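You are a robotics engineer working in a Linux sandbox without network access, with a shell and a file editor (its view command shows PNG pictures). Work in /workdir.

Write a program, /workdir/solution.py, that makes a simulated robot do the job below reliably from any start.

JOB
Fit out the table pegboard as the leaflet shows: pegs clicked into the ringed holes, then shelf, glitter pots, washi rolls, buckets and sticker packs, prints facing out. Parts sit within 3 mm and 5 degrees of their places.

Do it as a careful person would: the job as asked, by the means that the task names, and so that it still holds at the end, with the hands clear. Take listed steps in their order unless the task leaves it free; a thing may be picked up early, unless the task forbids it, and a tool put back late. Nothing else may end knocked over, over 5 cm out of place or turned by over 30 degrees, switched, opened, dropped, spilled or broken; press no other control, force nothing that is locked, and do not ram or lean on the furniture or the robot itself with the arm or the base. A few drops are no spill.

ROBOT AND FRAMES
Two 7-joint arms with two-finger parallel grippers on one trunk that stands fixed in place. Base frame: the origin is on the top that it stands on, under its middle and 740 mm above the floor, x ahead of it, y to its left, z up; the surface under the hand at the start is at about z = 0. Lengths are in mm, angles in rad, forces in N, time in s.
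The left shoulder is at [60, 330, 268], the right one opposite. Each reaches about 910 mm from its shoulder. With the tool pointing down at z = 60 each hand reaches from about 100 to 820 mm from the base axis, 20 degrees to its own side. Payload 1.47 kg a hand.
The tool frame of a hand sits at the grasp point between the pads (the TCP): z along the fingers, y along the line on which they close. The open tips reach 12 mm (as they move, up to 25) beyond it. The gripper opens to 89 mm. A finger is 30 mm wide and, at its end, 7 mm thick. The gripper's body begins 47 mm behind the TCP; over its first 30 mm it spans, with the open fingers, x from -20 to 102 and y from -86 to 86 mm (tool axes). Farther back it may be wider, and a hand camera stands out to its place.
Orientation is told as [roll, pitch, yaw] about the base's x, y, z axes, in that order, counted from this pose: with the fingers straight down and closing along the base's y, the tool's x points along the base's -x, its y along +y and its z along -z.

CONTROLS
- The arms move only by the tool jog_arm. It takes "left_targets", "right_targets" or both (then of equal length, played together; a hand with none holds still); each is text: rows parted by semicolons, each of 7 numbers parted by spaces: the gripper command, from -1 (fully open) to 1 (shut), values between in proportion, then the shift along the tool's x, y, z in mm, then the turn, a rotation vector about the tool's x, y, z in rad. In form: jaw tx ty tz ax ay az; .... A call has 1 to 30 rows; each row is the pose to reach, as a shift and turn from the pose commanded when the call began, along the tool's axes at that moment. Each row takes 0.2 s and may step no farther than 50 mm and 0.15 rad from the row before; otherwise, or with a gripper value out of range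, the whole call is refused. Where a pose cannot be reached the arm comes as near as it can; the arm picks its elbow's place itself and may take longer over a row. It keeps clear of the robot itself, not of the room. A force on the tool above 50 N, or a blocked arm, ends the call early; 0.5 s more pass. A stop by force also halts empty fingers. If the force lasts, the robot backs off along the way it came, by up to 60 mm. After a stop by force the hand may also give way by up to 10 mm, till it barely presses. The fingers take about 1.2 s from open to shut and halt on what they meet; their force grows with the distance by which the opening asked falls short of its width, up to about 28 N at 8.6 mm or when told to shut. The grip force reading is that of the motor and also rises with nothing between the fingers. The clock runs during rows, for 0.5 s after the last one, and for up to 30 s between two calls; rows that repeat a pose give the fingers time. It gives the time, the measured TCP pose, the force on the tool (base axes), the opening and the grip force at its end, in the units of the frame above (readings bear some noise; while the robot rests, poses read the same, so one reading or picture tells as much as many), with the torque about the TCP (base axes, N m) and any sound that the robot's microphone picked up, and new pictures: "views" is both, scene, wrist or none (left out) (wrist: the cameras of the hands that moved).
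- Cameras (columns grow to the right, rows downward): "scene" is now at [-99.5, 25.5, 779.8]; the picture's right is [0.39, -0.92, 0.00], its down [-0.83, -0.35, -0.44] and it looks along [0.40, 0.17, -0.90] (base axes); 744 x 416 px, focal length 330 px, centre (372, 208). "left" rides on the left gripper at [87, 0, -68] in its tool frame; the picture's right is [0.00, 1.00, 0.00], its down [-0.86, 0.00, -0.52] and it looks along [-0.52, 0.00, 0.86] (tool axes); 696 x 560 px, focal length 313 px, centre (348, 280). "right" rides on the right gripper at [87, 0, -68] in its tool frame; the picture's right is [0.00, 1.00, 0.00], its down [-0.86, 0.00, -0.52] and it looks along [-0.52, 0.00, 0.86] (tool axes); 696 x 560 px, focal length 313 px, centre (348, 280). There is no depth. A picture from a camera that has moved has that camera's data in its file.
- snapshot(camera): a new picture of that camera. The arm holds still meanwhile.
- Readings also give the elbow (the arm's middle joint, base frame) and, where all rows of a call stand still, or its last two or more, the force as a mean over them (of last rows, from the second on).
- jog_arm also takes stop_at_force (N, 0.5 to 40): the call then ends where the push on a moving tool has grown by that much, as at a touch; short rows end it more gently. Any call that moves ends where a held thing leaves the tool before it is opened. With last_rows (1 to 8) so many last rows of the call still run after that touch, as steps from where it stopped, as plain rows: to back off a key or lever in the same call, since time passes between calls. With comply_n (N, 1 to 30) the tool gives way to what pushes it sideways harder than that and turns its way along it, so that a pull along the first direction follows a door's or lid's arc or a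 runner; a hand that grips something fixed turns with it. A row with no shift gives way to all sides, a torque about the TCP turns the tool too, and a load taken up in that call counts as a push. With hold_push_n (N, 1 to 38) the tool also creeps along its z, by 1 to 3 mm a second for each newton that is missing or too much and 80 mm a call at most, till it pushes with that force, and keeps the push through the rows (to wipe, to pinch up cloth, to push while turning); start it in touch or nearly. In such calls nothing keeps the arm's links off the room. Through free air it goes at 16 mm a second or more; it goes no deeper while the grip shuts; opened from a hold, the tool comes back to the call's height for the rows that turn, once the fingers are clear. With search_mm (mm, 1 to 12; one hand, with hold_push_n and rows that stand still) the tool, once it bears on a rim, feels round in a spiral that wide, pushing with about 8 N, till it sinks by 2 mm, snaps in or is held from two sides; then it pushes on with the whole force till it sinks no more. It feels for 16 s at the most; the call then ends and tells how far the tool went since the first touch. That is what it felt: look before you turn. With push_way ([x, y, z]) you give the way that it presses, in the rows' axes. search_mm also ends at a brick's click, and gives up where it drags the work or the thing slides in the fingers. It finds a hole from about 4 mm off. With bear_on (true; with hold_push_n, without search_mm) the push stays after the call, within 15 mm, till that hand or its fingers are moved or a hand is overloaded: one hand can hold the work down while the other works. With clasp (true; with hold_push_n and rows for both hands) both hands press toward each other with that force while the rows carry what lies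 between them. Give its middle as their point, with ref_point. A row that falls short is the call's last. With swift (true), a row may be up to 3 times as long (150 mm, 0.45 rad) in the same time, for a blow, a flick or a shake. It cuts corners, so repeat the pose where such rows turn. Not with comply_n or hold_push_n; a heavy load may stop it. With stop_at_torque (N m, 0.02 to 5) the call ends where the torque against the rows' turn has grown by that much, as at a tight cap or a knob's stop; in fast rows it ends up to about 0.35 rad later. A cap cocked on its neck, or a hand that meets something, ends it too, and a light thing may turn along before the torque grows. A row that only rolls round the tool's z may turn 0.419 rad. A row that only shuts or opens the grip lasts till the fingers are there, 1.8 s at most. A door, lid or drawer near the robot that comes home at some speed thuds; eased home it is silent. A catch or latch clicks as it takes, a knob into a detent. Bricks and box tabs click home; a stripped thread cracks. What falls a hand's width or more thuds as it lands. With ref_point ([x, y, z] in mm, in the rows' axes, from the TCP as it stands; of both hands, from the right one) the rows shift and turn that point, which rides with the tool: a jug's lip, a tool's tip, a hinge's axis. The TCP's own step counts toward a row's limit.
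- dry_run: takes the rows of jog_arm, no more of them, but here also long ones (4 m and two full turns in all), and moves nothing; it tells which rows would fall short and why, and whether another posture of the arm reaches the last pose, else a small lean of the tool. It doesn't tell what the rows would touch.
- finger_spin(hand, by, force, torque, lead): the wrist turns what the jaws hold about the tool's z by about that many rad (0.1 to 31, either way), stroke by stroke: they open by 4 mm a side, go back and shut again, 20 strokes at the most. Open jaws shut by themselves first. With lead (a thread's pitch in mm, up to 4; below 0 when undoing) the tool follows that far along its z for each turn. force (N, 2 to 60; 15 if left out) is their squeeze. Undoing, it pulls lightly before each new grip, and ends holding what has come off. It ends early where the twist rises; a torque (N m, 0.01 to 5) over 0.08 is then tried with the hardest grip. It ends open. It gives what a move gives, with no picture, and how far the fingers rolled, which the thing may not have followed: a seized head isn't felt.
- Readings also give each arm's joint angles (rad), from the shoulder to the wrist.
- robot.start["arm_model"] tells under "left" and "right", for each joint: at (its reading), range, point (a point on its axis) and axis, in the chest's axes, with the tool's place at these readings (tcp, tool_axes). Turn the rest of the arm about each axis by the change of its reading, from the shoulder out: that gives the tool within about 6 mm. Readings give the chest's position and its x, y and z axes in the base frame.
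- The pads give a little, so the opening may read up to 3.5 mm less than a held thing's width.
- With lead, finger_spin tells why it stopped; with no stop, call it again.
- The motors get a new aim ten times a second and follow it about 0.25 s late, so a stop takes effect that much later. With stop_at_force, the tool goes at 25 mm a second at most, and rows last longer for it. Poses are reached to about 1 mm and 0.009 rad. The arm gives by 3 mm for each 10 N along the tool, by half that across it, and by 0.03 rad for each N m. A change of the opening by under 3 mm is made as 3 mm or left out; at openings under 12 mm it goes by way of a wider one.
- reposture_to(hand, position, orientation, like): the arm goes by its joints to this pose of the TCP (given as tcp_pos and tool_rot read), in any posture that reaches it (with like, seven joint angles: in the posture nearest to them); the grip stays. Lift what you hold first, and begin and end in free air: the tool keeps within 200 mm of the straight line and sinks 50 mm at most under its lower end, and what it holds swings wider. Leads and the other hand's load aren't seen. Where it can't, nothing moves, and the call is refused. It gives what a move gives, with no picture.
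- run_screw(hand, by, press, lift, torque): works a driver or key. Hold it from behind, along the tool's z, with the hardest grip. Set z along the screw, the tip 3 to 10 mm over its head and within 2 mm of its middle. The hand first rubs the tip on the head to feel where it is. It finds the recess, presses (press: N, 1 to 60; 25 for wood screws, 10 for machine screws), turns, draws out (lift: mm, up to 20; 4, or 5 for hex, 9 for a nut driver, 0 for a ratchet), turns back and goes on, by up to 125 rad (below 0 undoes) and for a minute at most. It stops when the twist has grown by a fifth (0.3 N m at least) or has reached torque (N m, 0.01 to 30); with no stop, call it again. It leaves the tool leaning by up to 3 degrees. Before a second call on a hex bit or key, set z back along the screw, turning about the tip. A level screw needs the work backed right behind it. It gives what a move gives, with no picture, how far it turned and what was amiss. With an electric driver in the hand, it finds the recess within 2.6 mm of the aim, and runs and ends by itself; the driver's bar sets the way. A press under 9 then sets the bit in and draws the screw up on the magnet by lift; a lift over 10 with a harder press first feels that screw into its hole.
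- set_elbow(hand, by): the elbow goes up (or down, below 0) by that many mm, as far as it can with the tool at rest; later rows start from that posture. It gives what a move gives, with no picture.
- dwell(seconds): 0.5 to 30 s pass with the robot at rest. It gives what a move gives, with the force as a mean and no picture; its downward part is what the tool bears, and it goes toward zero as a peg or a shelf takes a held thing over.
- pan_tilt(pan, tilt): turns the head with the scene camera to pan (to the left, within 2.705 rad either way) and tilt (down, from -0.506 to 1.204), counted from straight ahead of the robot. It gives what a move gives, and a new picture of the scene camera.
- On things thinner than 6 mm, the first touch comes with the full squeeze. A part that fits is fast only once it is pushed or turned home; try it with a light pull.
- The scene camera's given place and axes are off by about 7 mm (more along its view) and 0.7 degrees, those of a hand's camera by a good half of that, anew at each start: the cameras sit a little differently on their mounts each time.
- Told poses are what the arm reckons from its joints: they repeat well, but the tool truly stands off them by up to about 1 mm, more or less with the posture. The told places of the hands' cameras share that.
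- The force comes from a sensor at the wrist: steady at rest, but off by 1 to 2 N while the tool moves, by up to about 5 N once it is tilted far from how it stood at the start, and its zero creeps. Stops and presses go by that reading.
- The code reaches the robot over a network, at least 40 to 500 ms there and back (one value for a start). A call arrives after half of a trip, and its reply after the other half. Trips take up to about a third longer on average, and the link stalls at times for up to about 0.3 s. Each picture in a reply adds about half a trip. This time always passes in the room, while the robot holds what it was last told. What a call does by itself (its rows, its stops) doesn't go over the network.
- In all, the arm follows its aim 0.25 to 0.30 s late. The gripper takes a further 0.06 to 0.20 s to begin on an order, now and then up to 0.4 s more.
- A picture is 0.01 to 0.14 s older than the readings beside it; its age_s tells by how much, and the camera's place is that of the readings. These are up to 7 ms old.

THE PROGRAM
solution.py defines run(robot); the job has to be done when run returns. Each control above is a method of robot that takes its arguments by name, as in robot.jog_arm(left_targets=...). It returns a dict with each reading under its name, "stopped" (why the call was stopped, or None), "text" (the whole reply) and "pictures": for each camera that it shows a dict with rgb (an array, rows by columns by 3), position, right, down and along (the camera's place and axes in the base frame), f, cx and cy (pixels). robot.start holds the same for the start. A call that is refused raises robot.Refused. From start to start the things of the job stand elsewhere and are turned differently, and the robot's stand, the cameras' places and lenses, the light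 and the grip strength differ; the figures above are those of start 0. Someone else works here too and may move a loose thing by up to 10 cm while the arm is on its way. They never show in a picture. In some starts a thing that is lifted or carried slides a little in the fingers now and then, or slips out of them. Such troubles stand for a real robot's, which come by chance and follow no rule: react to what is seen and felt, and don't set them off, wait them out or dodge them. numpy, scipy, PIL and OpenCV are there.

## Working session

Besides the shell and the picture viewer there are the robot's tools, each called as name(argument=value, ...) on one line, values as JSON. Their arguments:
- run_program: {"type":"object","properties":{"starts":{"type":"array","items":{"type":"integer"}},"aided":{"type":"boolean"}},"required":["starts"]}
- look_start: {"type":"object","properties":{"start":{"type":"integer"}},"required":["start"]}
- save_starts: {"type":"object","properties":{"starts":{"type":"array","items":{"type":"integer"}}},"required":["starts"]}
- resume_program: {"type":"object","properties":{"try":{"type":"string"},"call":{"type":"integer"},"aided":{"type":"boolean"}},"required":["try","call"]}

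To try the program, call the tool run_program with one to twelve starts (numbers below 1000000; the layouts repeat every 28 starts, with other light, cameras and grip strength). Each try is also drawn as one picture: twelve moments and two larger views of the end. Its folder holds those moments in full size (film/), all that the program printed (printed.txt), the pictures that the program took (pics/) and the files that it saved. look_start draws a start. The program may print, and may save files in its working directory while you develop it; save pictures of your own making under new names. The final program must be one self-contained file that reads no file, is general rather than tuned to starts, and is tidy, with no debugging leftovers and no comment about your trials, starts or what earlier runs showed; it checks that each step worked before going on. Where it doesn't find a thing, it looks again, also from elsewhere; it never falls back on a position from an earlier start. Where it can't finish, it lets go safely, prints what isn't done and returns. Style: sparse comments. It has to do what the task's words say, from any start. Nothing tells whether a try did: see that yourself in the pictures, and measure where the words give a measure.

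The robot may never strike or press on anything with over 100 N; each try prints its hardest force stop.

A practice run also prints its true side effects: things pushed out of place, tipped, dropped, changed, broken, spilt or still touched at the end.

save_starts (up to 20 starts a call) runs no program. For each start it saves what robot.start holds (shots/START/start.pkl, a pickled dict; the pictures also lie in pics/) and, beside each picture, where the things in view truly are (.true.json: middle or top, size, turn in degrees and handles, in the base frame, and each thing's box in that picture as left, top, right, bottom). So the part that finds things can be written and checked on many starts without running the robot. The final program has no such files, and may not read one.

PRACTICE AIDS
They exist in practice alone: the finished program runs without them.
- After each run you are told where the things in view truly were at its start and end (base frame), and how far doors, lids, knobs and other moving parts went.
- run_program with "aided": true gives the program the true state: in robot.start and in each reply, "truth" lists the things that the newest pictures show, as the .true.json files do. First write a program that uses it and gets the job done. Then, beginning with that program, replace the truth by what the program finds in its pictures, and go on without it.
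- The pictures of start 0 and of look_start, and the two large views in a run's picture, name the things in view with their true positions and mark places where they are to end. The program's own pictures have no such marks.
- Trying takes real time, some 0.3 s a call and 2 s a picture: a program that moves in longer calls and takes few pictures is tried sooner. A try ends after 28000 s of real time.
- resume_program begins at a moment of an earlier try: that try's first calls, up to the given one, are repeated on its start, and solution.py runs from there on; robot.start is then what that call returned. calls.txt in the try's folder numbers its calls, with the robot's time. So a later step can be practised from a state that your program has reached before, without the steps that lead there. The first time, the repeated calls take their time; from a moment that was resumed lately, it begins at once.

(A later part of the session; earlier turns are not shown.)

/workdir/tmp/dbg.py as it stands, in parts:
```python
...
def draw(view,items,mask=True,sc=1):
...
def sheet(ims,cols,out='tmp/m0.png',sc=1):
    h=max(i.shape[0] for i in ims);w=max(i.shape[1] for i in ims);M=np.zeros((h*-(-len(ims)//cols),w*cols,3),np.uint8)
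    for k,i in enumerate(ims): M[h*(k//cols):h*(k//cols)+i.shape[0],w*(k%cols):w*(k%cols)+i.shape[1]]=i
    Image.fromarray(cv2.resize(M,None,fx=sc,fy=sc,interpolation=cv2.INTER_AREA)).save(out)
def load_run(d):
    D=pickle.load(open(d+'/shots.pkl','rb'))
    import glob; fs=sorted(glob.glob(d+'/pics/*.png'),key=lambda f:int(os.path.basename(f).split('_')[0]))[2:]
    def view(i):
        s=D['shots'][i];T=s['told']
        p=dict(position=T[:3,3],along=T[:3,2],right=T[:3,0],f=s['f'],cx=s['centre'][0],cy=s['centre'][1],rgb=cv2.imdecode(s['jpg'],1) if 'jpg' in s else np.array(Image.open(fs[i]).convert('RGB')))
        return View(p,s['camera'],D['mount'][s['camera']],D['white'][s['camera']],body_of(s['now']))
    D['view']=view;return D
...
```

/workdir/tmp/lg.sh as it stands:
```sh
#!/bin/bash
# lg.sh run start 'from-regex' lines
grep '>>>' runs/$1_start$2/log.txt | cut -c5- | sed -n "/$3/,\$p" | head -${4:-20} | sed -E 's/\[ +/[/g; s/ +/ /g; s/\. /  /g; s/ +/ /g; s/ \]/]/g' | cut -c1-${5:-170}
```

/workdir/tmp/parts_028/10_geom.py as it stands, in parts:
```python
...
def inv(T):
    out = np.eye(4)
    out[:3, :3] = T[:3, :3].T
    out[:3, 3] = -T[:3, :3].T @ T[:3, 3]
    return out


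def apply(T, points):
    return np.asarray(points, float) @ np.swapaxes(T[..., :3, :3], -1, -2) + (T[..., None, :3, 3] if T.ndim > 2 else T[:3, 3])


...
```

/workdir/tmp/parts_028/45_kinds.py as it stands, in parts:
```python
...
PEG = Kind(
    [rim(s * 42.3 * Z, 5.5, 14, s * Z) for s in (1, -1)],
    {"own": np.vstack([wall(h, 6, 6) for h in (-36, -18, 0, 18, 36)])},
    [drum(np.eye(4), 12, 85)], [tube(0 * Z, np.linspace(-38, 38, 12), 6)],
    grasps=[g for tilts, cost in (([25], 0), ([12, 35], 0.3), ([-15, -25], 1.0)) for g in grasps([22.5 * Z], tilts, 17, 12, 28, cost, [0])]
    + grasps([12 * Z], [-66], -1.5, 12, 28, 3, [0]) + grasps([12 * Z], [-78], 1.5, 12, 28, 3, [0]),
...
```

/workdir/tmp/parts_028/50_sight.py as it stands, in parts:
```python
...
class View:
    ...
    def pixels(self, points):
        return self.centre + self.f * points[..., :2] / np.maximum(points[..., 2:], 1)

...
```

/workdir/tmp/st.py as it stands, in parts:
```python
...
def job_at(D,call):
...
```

```bash
cd /workdir && awk '/^#66[0-9] /,/^#684 /' runs/028_start194/log.txt | sed -n '1,60p' | cut -c1-330 | grep -v "dwell"
```

```text
#660 snapshot {'camera': 'left'} t=None ['taken'] 
>>>    search [625. 235.] v105r,106r,107r,108l 0.48 [557. 240.   6.] -
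>>>    search [569. 239.] v105r,106r,107r,108l 0.56 [596. 244.   3.] -
>>>    search [393. 239.] v105r,106r,107r,108l 0.70 [401. 261.  43.] -
#661 jog_arm {'left_targets': 10} t=1792.3 [] l:[410.9, 335.2, 172.8] F[-1.4, 1.0, -1.2] w88.7 q[-0.737, -0.175, 0.454, 2.386, 0.515, 1.223, -1.524]
#663 snapshot {'camera': 'left'} t=None ['taken'] 
#664 jog_arm {'left_targets': 12} t=1797.2 [] l:[401.6, 218.2, 185.8] F[1.1, -1.1, 1.9] w88.7 q[-0.614, -0.396, 1.044, 2.379, 0.005, 1.11, -1.213]
#666 snapshot {'camera': 'left'} t=None ['taken'] 
>>>    search [401. 261.] v109l,110l 0.59 [407. 308.  47.] -
>>>    verify 0.59 [406.9 307.5  47.3  72.9  58.7 -81.7]
>>>    hunt cpu 72 t 188 found True
>>> pick peg 4 t1798 #666 left cost 4.5 g5
#667 jog_arm {'left_targets': 1} t=1804.6 [] l:[401.7, 218.3, 185.8] F[1.2, -1.5, 2.1] w28.4 q[-0.614, -0.396, 1.044, 2.379, 0.005, 1.11, -1.213]
#668 jog_arm {'left_targets': 8} t=1807.0 [] l:[421.9, 260.9, 142.4] F[1.2, -1.5, 2.1] w28.4 q[-0.698, -0.005, 1.045, 2.293, -0.302, 1.161, -1.344]
#670 snapshot {'camera': 'left'} t=None ['taken'] 
#671 jog_arm {'left_targets': 5} t=1810.1 [] l:[346.3, 279.7, 162.6] F[1.1, -1.5, 2.2] w28.4 q[-0.543, -0.469, 0.874, 2.538, 0.047, 1.176, -1.653]
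#674 snapshot {'camera': 'left'} t=None ['taken'] 
#675 jog_arm {'left_targets': 5} t=1814.3 [] l:[421.8, 260.8, 143.1] F[1.1, -1.3, 2.1] w28.4 q[-0.723, -0.017, 1.066, 2.297, -0.284, 1.152, -1.363]
>>>   confirm v111l,112l True L0.54 moved [ 0.5 -0.5 -0.7] -
#676 jog_arm {'left_targets': 8, 'stop_at_force': 6.0} t=1819.0 [] l:[409.8, 284.1, 75.0] F[1.2, -1.3, 2.2] w28.4 q[-0.749, 0.176, 1.058, 2.407, -0.548, 1.019, -1.154]
#677 jog_arm {'left_targets': 2, 'stop_at_force': 6.0} t=1820.1 [] l:[408.4, 286.1, 72.5] F[1.3, -1.5, 2.0] w28.4 q[-0.752, 0.175, 1.056, 2.417, -0.555, 1.005, -1.159]
#678 jog_arm {'left_targets': 3} t=1822.0 [] l:[409.2, 286.1, 72.3] F[1.7, -1.7, 2.3] w11.9 q[-0.752, 0.175, 1.054, 2.417, -0.557, 1.004, -1.157]
#679 jog_arm {'left_targets': 8} t=1824.3 [] l:[409.0, 285.6, 100.2] F[1.4, -1.4, -3.4] w11.9 q[-0.789, 0.042, 1.093, 2.409, -0.403, 1.033, -1.285]
#680 jog_arm {'left_targets': 5} t=1826.1 [] l:[409.5, 285.0, 167.5] F[0.7, -1.2, -3.7] w11.9 q[-0.77, -0.227, 1.045, 2.344, -0.14, 1.168, -1.553]
>>>  place t1826 #680 cost 1.1
#681 jog_arm {'left_targets': 22} t=1831.3 ['heard: thud, thud'] l:[475.5, -26.4, 190.4] F[-1.4, 0.0, -1.4] w11.9 q[-0.756, 0.34, 1.365, 2.347, -0.96, 0.143, -1.625]
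#683 snapshot {'camera': 'left'} t=None ['taken'] 
>>>   slid v113l True L0.53 arm [0.1 0.3 0.2] -
```

```bash
cd /workdir && export OMP_NUM_THREADS=1 && cat tmp/pv.py; RUN=028 python tmp/pv.py 3 0.75 194:18 194:19 194:25 194:26 194:63:592,5,8 194:64:592,5,8
```

```text
# pv.py cols scale start:view[:x,y,z] ... raw pictures (brightened), marking a point; env RUN
import sys,os,glob; sys.path.insert(0,'tmp')
from dbg import *
R=os.environ.get('RUN','026'); ims=[]; C={}
for a in sys.argv[3:]:
    s,v,*ps=a.split(':'); D=C.get(s) or C.setdefault(s,load_run(f'runs/{R}_start{s}')); V=D['view'](int(v))
    im=np.clip(V.rgb*float(os.environ.get('GAIN',1.25)),0,255).astype(np.uint8); cv2.putText(im,f'{s}:{v}',(5,20),0,.7,(255,0,255),2)
    for p in ps:
        uv=V.pixels(apply(inv(V.pose),np.array(p.split(','),float))); cv2.circle(im,tuple(uv.astype(int).tolist()),22,(255,0,255),1)
    ims.append(im)
sheet(ims,int(sys.argv[1]),sc=float(sys.argv[2]))
```

View /workdir/tmp/m0.png

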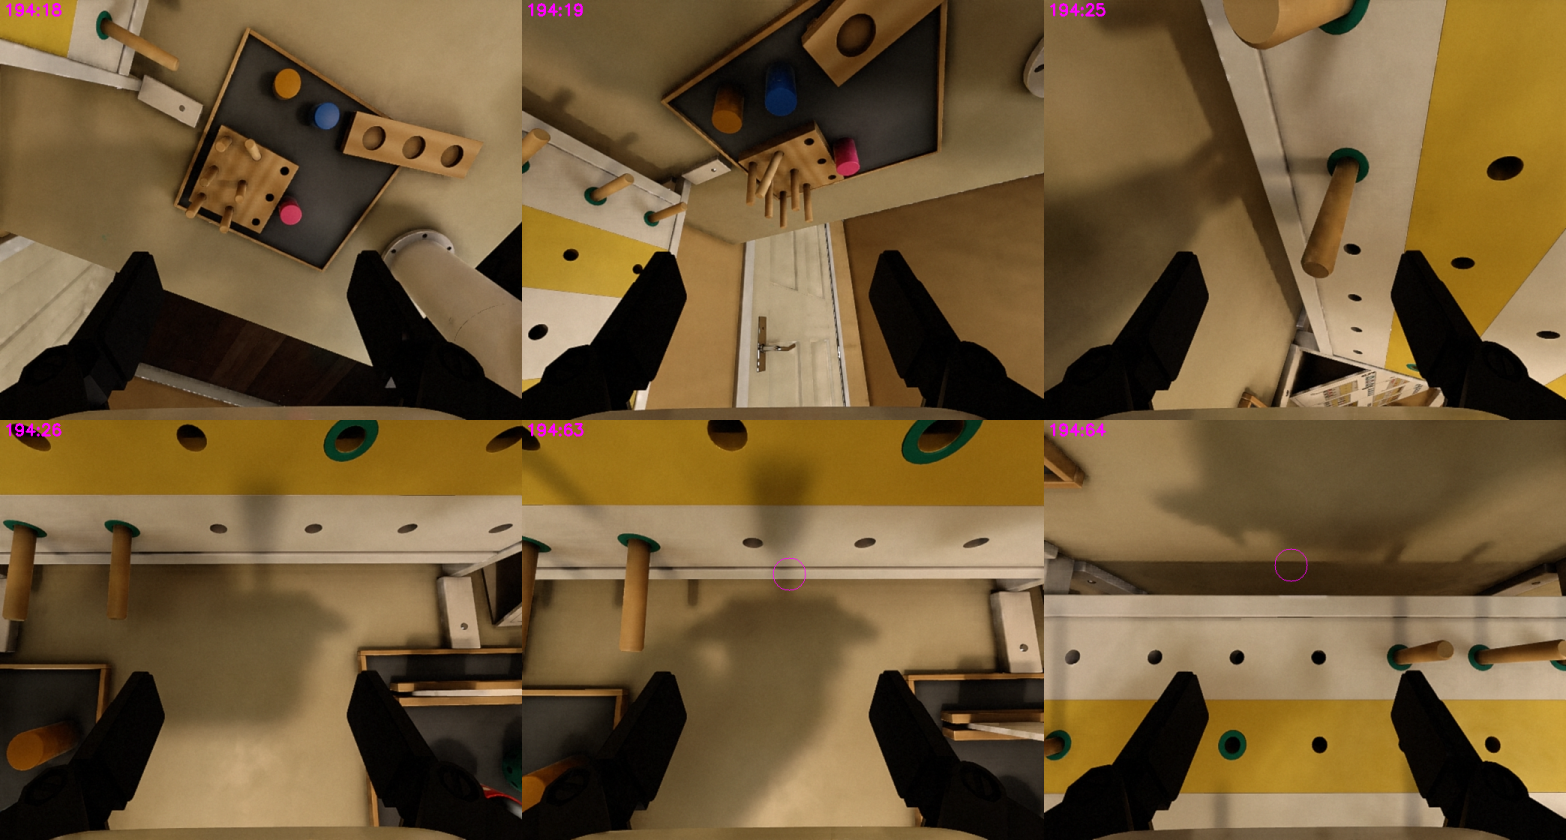

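```bash
cd /workdir && export OMP_NUM_THREADS=1 && cat > tmp/t1.py <<'EOF'
from st import *
D=load_run('runs/028_start194'); ims=[]
job=job_at(D,666); p=job.P['peg 4']; T=[m for m in D['shots'][111]['marks']][0]['pose']; print(T.round(2))
for i in (18,19,61,62,68,69,109,110,111,112,113,114):
    v=D['view'](i); c=np.array([400,295,45.]) if i<113 else apply(job.eyes.board,(-100,-57,70))
    uv=v.pixels(apply(inv(v.pose),c)).astype(int); im=np.pad(draw(v,[(PEG,T)]) if 109<=i<113 else v.rgb,((400,400),(400,400),(0,0))); u,w=np.clip(uv,-200,800)+400
    r=110 if i<113 else 260
    ims.append(cv2.resize(np.clip(im[w-r:w+r,u-r:u+r]*1.2,0,255).astype(np.uint8),(380,380),interpolation=cv2.INTER_CUBIC)); cv2.putText(ims[-1],str(i),(5,20),0,.7,(255,0,255),2)
sheet(ims,4)
EOF
python tmp/t1.py
```

```text
[[ -0.02   0.98  -0.22 407.46]
 [ -0.09  -0.22  -0.97 307.02]
 [ -1.     0.     0.09  46.61]
 [  0.     0.     0.     1.  ]]
```

View /workdir/tmp/m0.png

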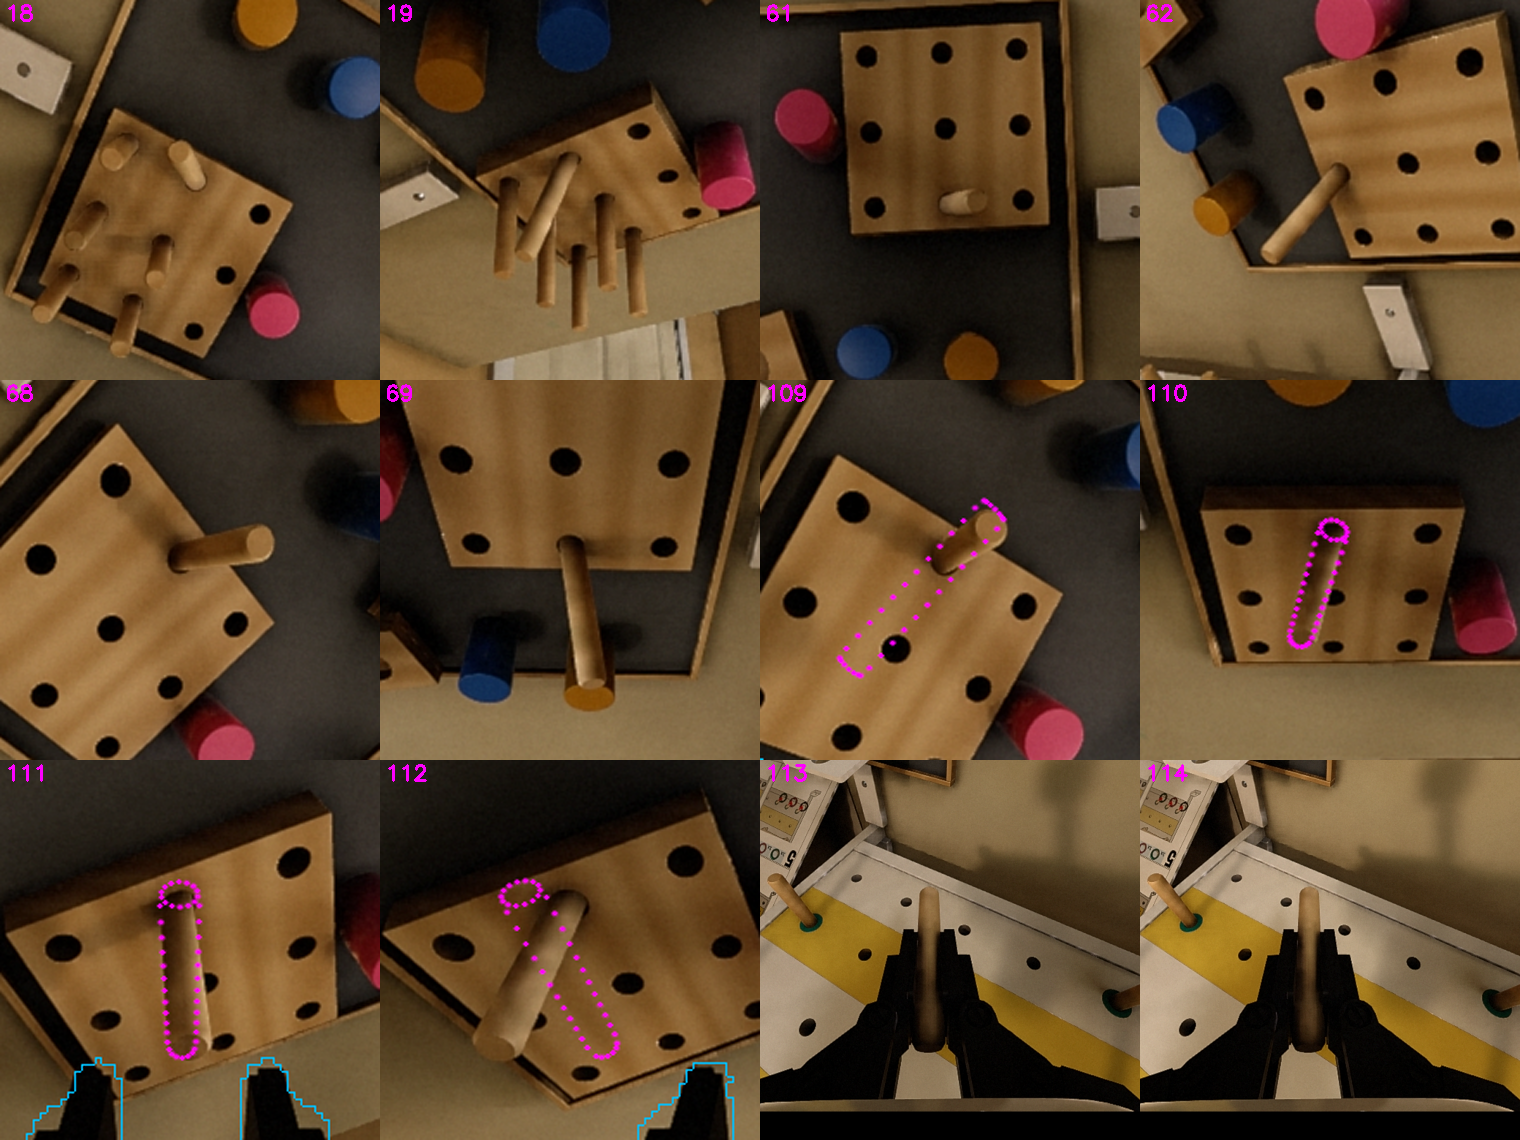

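```bash
cd /workdir; tmp/lg.sh 028 182 'pick shelf' 95 175 | grep -v "search\|confirm"
```

```text
pick shelf t558 #245 left cost 6.4 g14
 hand_over t586 #260 cost 5.5
 measure v35l,36r L0.83 slide [0.4 0.5 0.5 -0.5 -0 0.2] arm [0 0 0.] w 54.0 est-true [0.9 1.5 0.4] yaw 0 tilt 1
 place t622 #277 cost 2.0
 measure v37r,38l L0.73 slide [-2.2 -0 0.5 0.3 -0.2 0] arm [0.1 0.2 0.4] w 14.8 est-true [0.2 2 0.6] yaw -90 tilt 0
 check shelf v39r,40l True L0.81 done True off [-0.5 -0.8 -0.5 0.2 0 -0.6] est-true [-0.7 1.4 0.2] yaw -91 tilt 0
pick gold pot t669 #299 left cost 2.9 g3
 place t704 #315 cost 1.3
 measure v43l,44r L0.66 slide [1.4 -0.1 -0.6 0 -1 0] arm [0 0 0.] w 29.9 est-true [-0.6 1.6 0.4] yaw -133 tilt 1
 peck 1 [0.4 -0.4 -0.4] [0.5 0.7 -0.9]
 check gold pot v45l,46r True L0.44 done True off [-0.1 -0.1 -0.9 -0.4 -0.8 -0] est-true [-1.2 1.1 0.2] yaw -133 tilt 1
pick pink pot t744 #336 left cost 2.1 g0
 place t781 #355 cost 1.5
 measure v49l,50r L0.79 slide [-1.9 0.1 0.2 0.1 -0.4 -0] arm [0.2 0 -0.1] w 29.5 est-true [0.5 1.8 0.3] yaw -64 tilt 0
 peck 1 [0.1 -0.2 0] [0.7 0.8 -0.7]
 check pink pot v51l,52r True L0.51 done True off [-1.8 -1 -0.4 -0.1 -0.2 -0] est-true [-1.6 1.1 0.1] yaw -64 tilt 1
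pick blue pot t827 #378 left cost 2.0 g0
 place t866 #395 cost 1.5
 measure v55l,56r L0.73 slide [-0.9 -0.3 0.5 0 -0.3 -0] arm [0.2 -0.1 -0.1] w 29.5 est-true [0.6 1.2 0.6] yaw 88 tilt 0
 peck 1 [0.3 -0.2 0.1] [1.3 1 -0.5]
 check blue pot v57l,58r True L0.49 done True off [-1.4 -0.7 -0.6 1 -1.6 0] est-true [-0.5 1.4 0.4] yaw 88 tilt 2
pick black roll t926 #420 left cost 5.9 g4
 place t955 #434 cost 3.8
 measure v61l,62r L0.79 slide [-0.4 -0.1 0.2 -0.1 -1 -0] arm [0 0 0.] w 42.5 est-true [-0.2 1.2 0.1] yaw -90 tilt 91
 check black roll v63l,64r True L0.88 done True off [-0.5 -1.4 -0.1 -0 0.2 -0.1] est-true [-0.6 0.7 0.3] yaw -90 tilt 90
pick pink roll t1001 #456 left cost 3.6 g4
 place t1037 #473 cost 1.5
 measure v67l,68r L0.69 slide [0.2 -0.1 0.5 -0 -0.2 -0] arm [0 0 0.] w 42.8 est-true [-0.6 0.5 0.1] yaw 88 tilt 91
 !trouble the right arm did not get through (None) expect
 !trouble the right arm did not get through (None) expect
 !trouble the right arm did not get through (None) expect
 check pink roll v69l True L0.85 done False off [3 -0.2 -0.7 0 -0.3 0.6] est-true [-0 0.9 -0.2] yaw 88 tilt 90
mend pink roll t1103 #502 left cost 1.3 g4
 !trouble the right arm did not get through (None) expect
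 check pink roll v70l,71r True L0.81 done False off [2.8 -0.3 -0.6 0 -0.5 0.3] est-true [-0.2 0.7 -0.2] yaw 88 tilt 90
 !trouble the right arm did not get through (None) expect
mend pink roll t1132 #515 left cost 1.3 g4
 check pink roll v72l,73r True L0.80 done False off [2.9 -0.3 -0.6 0 -0.7 0.2] est-true [-0.1 0.7 -0.2] yaw 88 tilt 90
 !trouble the right arm did not get through (None) expect
mend pink roll t1161 #527 left cost 1.3 g4
 !trouble the right arm did not get through (None) expect
 !trouble the right arm did not get through (None) expect
 !trouble the right arm did not get through (None) expect
 !trouble the right arm did not get through (None) expect
 check pink roll v74l True L0.85 done False off [3.5 -0.3 -0.6 0 -0.7 0.4] est-true [0.5 0.7 -0.1] yaw 88 tilt 90
 measure v75l,76r L0.65 slide [0.9 -0.3 0.3 -0 -0.3 -0] arm [0 0 0.] w 43.6 est-true [-0.7 0.6 0.1] yaw 93 tilt 90
 !trouble the right arm did not get through (None) expect
 !trouble the right arm did not get through (None) expect
 !trouble the right arm did not get through (None) expect
 check pink roll v77l True L0.84 done True off [2.6 -0.4 -0.7 0 -0.3 0.7] est-true [-0.5 0.6 0.8] yaw 89 tilt 90
pick teal roll t1280 #574 right cost 8.4 p6
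 set_down t1318 #592 cost 1.2
 measure v80r,81l L0.85 slide [1.4 0.5 0.6 -0 -0.1 -0] arm [0 0 0.] w 43.2 est-true [0.8 0.4 1.2] yaw 6 tilt 1
 feel stopped #602 stopped in row 7 (right hand): the force on the tool changed by as muc [-0.1 -0.2 5.3] [-0.7 0 0.2]
pick teal roll t1342 #604 right cost 3.0 g2
 place t1376 #622 cost 1.9
 measure v84r,85l L0.75 slide [2.2 0.7 0.9 0 0.3 0] arm [0.1 0.9 0.5] w 43.2 est-true [-0.8 0.6 0] yaw -90 tilt 90
 check teal roll v86r,87l True L0.77 done True off [0.8 1.4 -0.3 -0 -0.1 -0.3] est-true [-0.1 1.4 0.2] yaw -91 tilt 90
pick teal bucket t1412 #642 left cost 6.5 g39
 place t1451 #660 cost 3.2
 measure v90l,91r L0.70 slide [1.4 0.8 0.8 6.3 -0.8 -3.5] arm [-0.2 0.4 -0.7] w 48.2 est-true [0 0.2 1] yaw 97 tilt 2
 !trouble the arm can't follow fail
 place t1477 #672 cost 5.0
 measure v92l,93r L0.72 slide [-0.1 -0.3 -0 -0.3 0.3 0.3] arm [-0.3 0 -0.6] w 48.2 est-true [-0.9 0.9 1] yaw 90 tilt 1
 check teal bucket v94l,95r True L0.75 done True off [0.6 -0.6 0.5 0.7 -0.5 0.3] est-true [-0 1.4 0.9] yaw 90 tilt 1
pick red bucket t1507 #692 left cost 5.2 g5
 place t1541 #704 cost 0.6
 measure v97l,98r L0.74 slide [-0.4 0 -0 -0.1 0.5 -0.1] arm [0 0 0.] w 50.4 est-true [-0.4 1.4 0.9] yaw -90 tilt 0
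 check red bucket v99l,100r True L0.76 done True off [1.3 0.6 -0 1.2 -0.3 1.1] est-true [-0.2 1.7 0.4] yaw -89 tilt 1
pick star pack t1574 #725 right cost 2.8 g8
 !trouble the left arm did not get through (stopped in row 9 (left hand): the arm was blocked (forearm on something outside); the commanded pose is now the meas expect
 !trouble the left arm did not get through (stopped in row 3 (left hand): the arm was blocked (forearm on something outside); the commanded pose is now the meas expect
pick star pack t1593 #730 right cost 2.8 g0
 place t1623 #745 cost 1.9
 measure v103r,104l L0.83 slide [-0.1 -0.5 0.9 0 0.4 -0.1] arm [0.5 -0.2 0.2] w 4.0 est-true [-0.8 1.4 0.8] yaw -90 tilt 12
 check star pack v105r,106l True L0.80 done True off [1.8 -0.6 -0.4 -0.4 -1 -0.5] est-true [-0.1 0.5 0.4] yaw -90 tilt 1
pick dot pack t1663 #767 right cost 3.6 g9
 place t1701 #785 cost 1.7
 measure v109r,110l L0.79 slide [-0.3 0.1 0.2 -0.1 -0.1 0.1] arm [0.1 -0.2 0.2] w 4.0 est-true [-0.8 1 0.5] yaw -90 tilt 12
 check dot pack v111r,112l True L0.81 done True off [1.6 -0.2 -0 -2 -1.1 0.3] est-true [0.9 1 0.9] yaw -90 tilt 2
inspect t1739 #808
 check shelf v113l,114l False L0.49 done False off [-1.7 -1 -1.2 0.1 -0.3 -0.8] est-true [10.8 -2.8 0.6] yaw -100 tilt 3
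 check gold pot v113l,114l True L0.48 done True off [-1.9 1.2 0.4 0.3 -2.3 0] est-true [0.5 -0.7 -0.5] yaw -140 tilt 3
```

```bash
cd /workdir && awk '/^#49[6-9] /,/^#515 /' runs/028_start182/log.txt | grep -v "dwell\|snapshot" | cut -c1-420 | head -24;  awk '/^#724 /,/^#731 /' runs/028_start182/log.txt | grep -v "dwell\|snapshot" | cut -c1-420
```

```text
#498 jog_arm {'right_targets': 27} t=1097.7 [] r:[387.5, -69.5, 363.4] F[-0.2, -0.6, -1.0] w33.8 q[-0.845, -0.375, 1.323, 1.677, 0.192, 1.696, -2.039]
#499 reposture_to {'hand': 'right', 'position': [388.4338914538795, -70.42735819116928, 362.30950145653037], 'orientation': [-0.1962337994629977, -0.08981603395953242, -0.6526316645590289], 'like': [-0.18060075833809783, -0.0731274843484557, 0.8823138678901882, 1.686047683051144, -0.07316053871974276, 1.6744580408611542, -1.7858829866769204]} t=1099.2 [] r:[387.8, -70.2, 362.7] F[0.2, -0.5, -1.6] w33.8 q[-0.148, -0.0
#500 jog_arm {'right_targets': 12} t=1101.0 ['right hand out of reach, approached as far as the arm can: row 6 (row 6: the arm would meet the other arm; short by 21.0 mm and 0.052 rad)'] r:[455.3, 97.7, 343.2] F[0.0, -0.4, -1.1] w33.8 q[-0.007, 0.159, 0.916, 1.689, -0.206, 1.044, -1.689]
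>>>   !trouble the right arm did not get through (None) expect
#501 jog_arm {'right_targets': 6} t=1102.0 ['right hand out of reach, approached as far as the arm can: row 1 (row 1: the arm would meet the other arm; short by 22.0 mm and 0.052 rad)'] r:[455.2, 97.7, 343.3] F[-0.2, -0.3, -1.1] w33.8 q[-0.009, 0.157, 0.918, 1.691, -0.204, 1.042, -1.691]
>>>   !trouble the right arm did not get through (None) expect
#502 jog_arm {'right_targets': 7} t=1103.1 ['right hand out of reach, approached as far as the arm can: row 1 (row 1: the arm would meet the other arm; short by 27.0 mm and 0.07 rad)'] r:[455.3, 97.7, 343.3] F[-0.1, -0.5, -1.2] w33.8 q[-0.009, 0.157, 0.918, 1.691, -0.204, 1.042, -1.691]
>>>   !trouble the right arm did not get through (None) expect
>>>   check pink roll v69l True L0.85 done False off [ 3.  -0.2 -0.7  0.  -0.3  0.6] est-true [-0.   0.9 -0.2] yaw 88 tilt 90
>>> mend pink roll t1103 #502 left cost 1.3 g4
#503 jog_arm {'right_targets': 30} t=1110.7 [] r:[324.5, -686.7, 454.0] F[-0.3, -0.7, -1.1] w33.8 q[-0.808, -0.115, -0.089, 1.538, -0.058, 1.628, -1.66]
#504 jog_arm {'right_targets': 9} t=1113.1 [] r:[175.5, -734.4, 458.1] F[-0.1, -0.4, -1.2] w33.8 q[-0.953, -0.154, -0.295, 1.541, -0.045, 1.702, -1.646]
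#505 jog_arm {'left_targets': 1} t=1113.8 [] l:[456.8, 182.3, 91.9] F[2.4, -0.4, -4.2] w55.4 q[0.579, 0.531, 0.367, 2.555, -1.833, 1.73, -1.698]
#506 jog_arm {'left_targets': 5} t=1115.5 [] l:[455.0, 179.1, 90.7] F[2.5, -0.3, -4.1] w56.2 q[0.585, 0.539, 0.374, 2.543, -1.815, 1.731, -1.695]
#509 jog_arm {'right_targets': 30} t=1124.0 [] r:[509.9, -0.6, 397.1] F[0.2, -0.3, -0.7] w33.8 q[-0.042, -0.065, 0.707, 1.765, -0.14, 1.012, -1.909]
#510 jog_arm {'right_targets': 9} t=1125.8 ['right hand out of reach, approached as far as the arm can: row 6 (row 6: the arm would meet the other arm; short by 19.0 mm and 0.017 rad)'] r:[466.7, 133.0, 315.7] F[-0.1, -0.2, -0.9] w33.8 q[0.127, 0.194, 0.794, 1.777, -0.258, 0.791, -1.681]
>>>   !trouble the right arm did not get through (None) expect
#511 jog_arm {'right_targets': 4} t=1127.4 [] r:[459.4, 151.6, 300.6] F[-0.1, -0.5, -0.7] w33.8 q[0.162, 0.244, 0.792, 1.775, -0.284, 0.756, -1.639]
>>>   check pink roll v70l,71r True L0.81 done False off [ 2.8 -0.3 -0.6  0.  -0.5  0.3] est-true [-0.2  0.7 -0.2] yaw 88 tilt 90
#514 jog_arm {'right_targets': 30} t=1130.3 ['right hand out of reach, approached as far as the arm can: row 1 (row 1: the arm would meet the other arm; short by 21.0 mm and 0.0 rad)'] r:[459.5, 151.8, 303.9] F[0.0, -0.4, -0.8] w33.8 q[0.162, 0.241, 0.794, 1.768, -0.281, 0.764, -1.642]
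>>>   !trouble the right arm did not get through (None) expect
>>>   check red bucket v99l,100r True L0.76 done True off [ 1.3  0.6 -0.   1.2 -0.3  1.1] est-true [-0.2  1.7  0.4] yaw -89 tilt 1
>>> pick star pack t1574 #725 right cost 2.8 g8
#726 jog_arm {'left_targets': 30} t=1582.0 ['the left forearm leant on something, up to 19 N'] l:[361.3, 504.1, 314.2] F[0.5, -2.0, -4.0] w69.8 q[0.031, 0.534, 0.084, 2.285, -1.333, 2.503, 2.688]
#727 jog_arm {'left_targets': 30} t=1584.4 ['the left forearm leant on something, up to 54 N', 'hardest press of base, trunk or arm so far: 52 N', 'stops so far: 1', 'stopped in row 9 (left hand): the arm was blocked (forearm on something outside); the commanded pose is now the measured one'] l:[510.1, 547.4, 297.5] F[1.2, -1.7, -4.6] w69.8 q[0.003, 0.553, 0.01, 2.276, -1.993, 2.199, 2.395]
>>>   !trouble the left arm did not get through (stopped in row 9 (left hand): the arm was blocked (forearm on something outside); the commanded pose is now the meas expect
#728 jog_arm {'right_targets': 27} t=1590.4 ['the left forearm leant on something, up to 10 N', 'hardest press of base, trunk or arm so far: 52 N', 'stops so far: 1'] r:[171.7, -733.7, 456.8] F[-0.8, -0.2, -1.3] w56.5 q[-1.103, -0.15, -0.171, 1.548, -0.028, 1.702, 2.047]
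#729 jog_arm {'left_targets': 30} t=1591.5 ['the left forearm leant on something, up to 54 N', 'hardest press of base, trunk or arm so far: 52 N', 'stops so far: 2', 'stopped in row 3 (left hand): the arm was blocked (forearm on something outside); the commanded pose is now the measured one'] l:[493.7, 563.9, 295.8] F[1.3, -1.3, -4.3] w69.8 q[-0.017, 0.543, 0.009, 2.271, -1.93, 2.187, 2.395]
>>>   !trouble the left arm did not get through (stopped in row 3 (left hand): the arm was blocked (forearm on something outside); the commanded pose is now the meas expect
>>> pick star pack t1593 #730 right cost 2.8 g0
#731 jog_arm {'left_targets': 30} t=1599.9 ['hardest press of base, trunk or arm so far: 52 N', 'stops so far: 2'] l:[172.0, 734.7, 456.4] F[0.1, 0.6, 0.5] w69.8 q[-0.756, -0.157, -0.471, 1.536, -0.075, 1.712, 2.264]
```

```bash
cd /workdir; wc -l parts/*
```

```text
   104 parts/10_geom.py
   193 parts/20_arm.py
   329 parts/30_rig.py
   131 parts/40_shapes.py
   179 parts/45_kinds.py
   294 parts/50_sight.py
   182 parts/60_eyes.py
   248 parts/70_stock.py
   176 parts/75_hunt.py
   204 parts/80_plan.py
   414 parts/90_job.py
  2454 total
```

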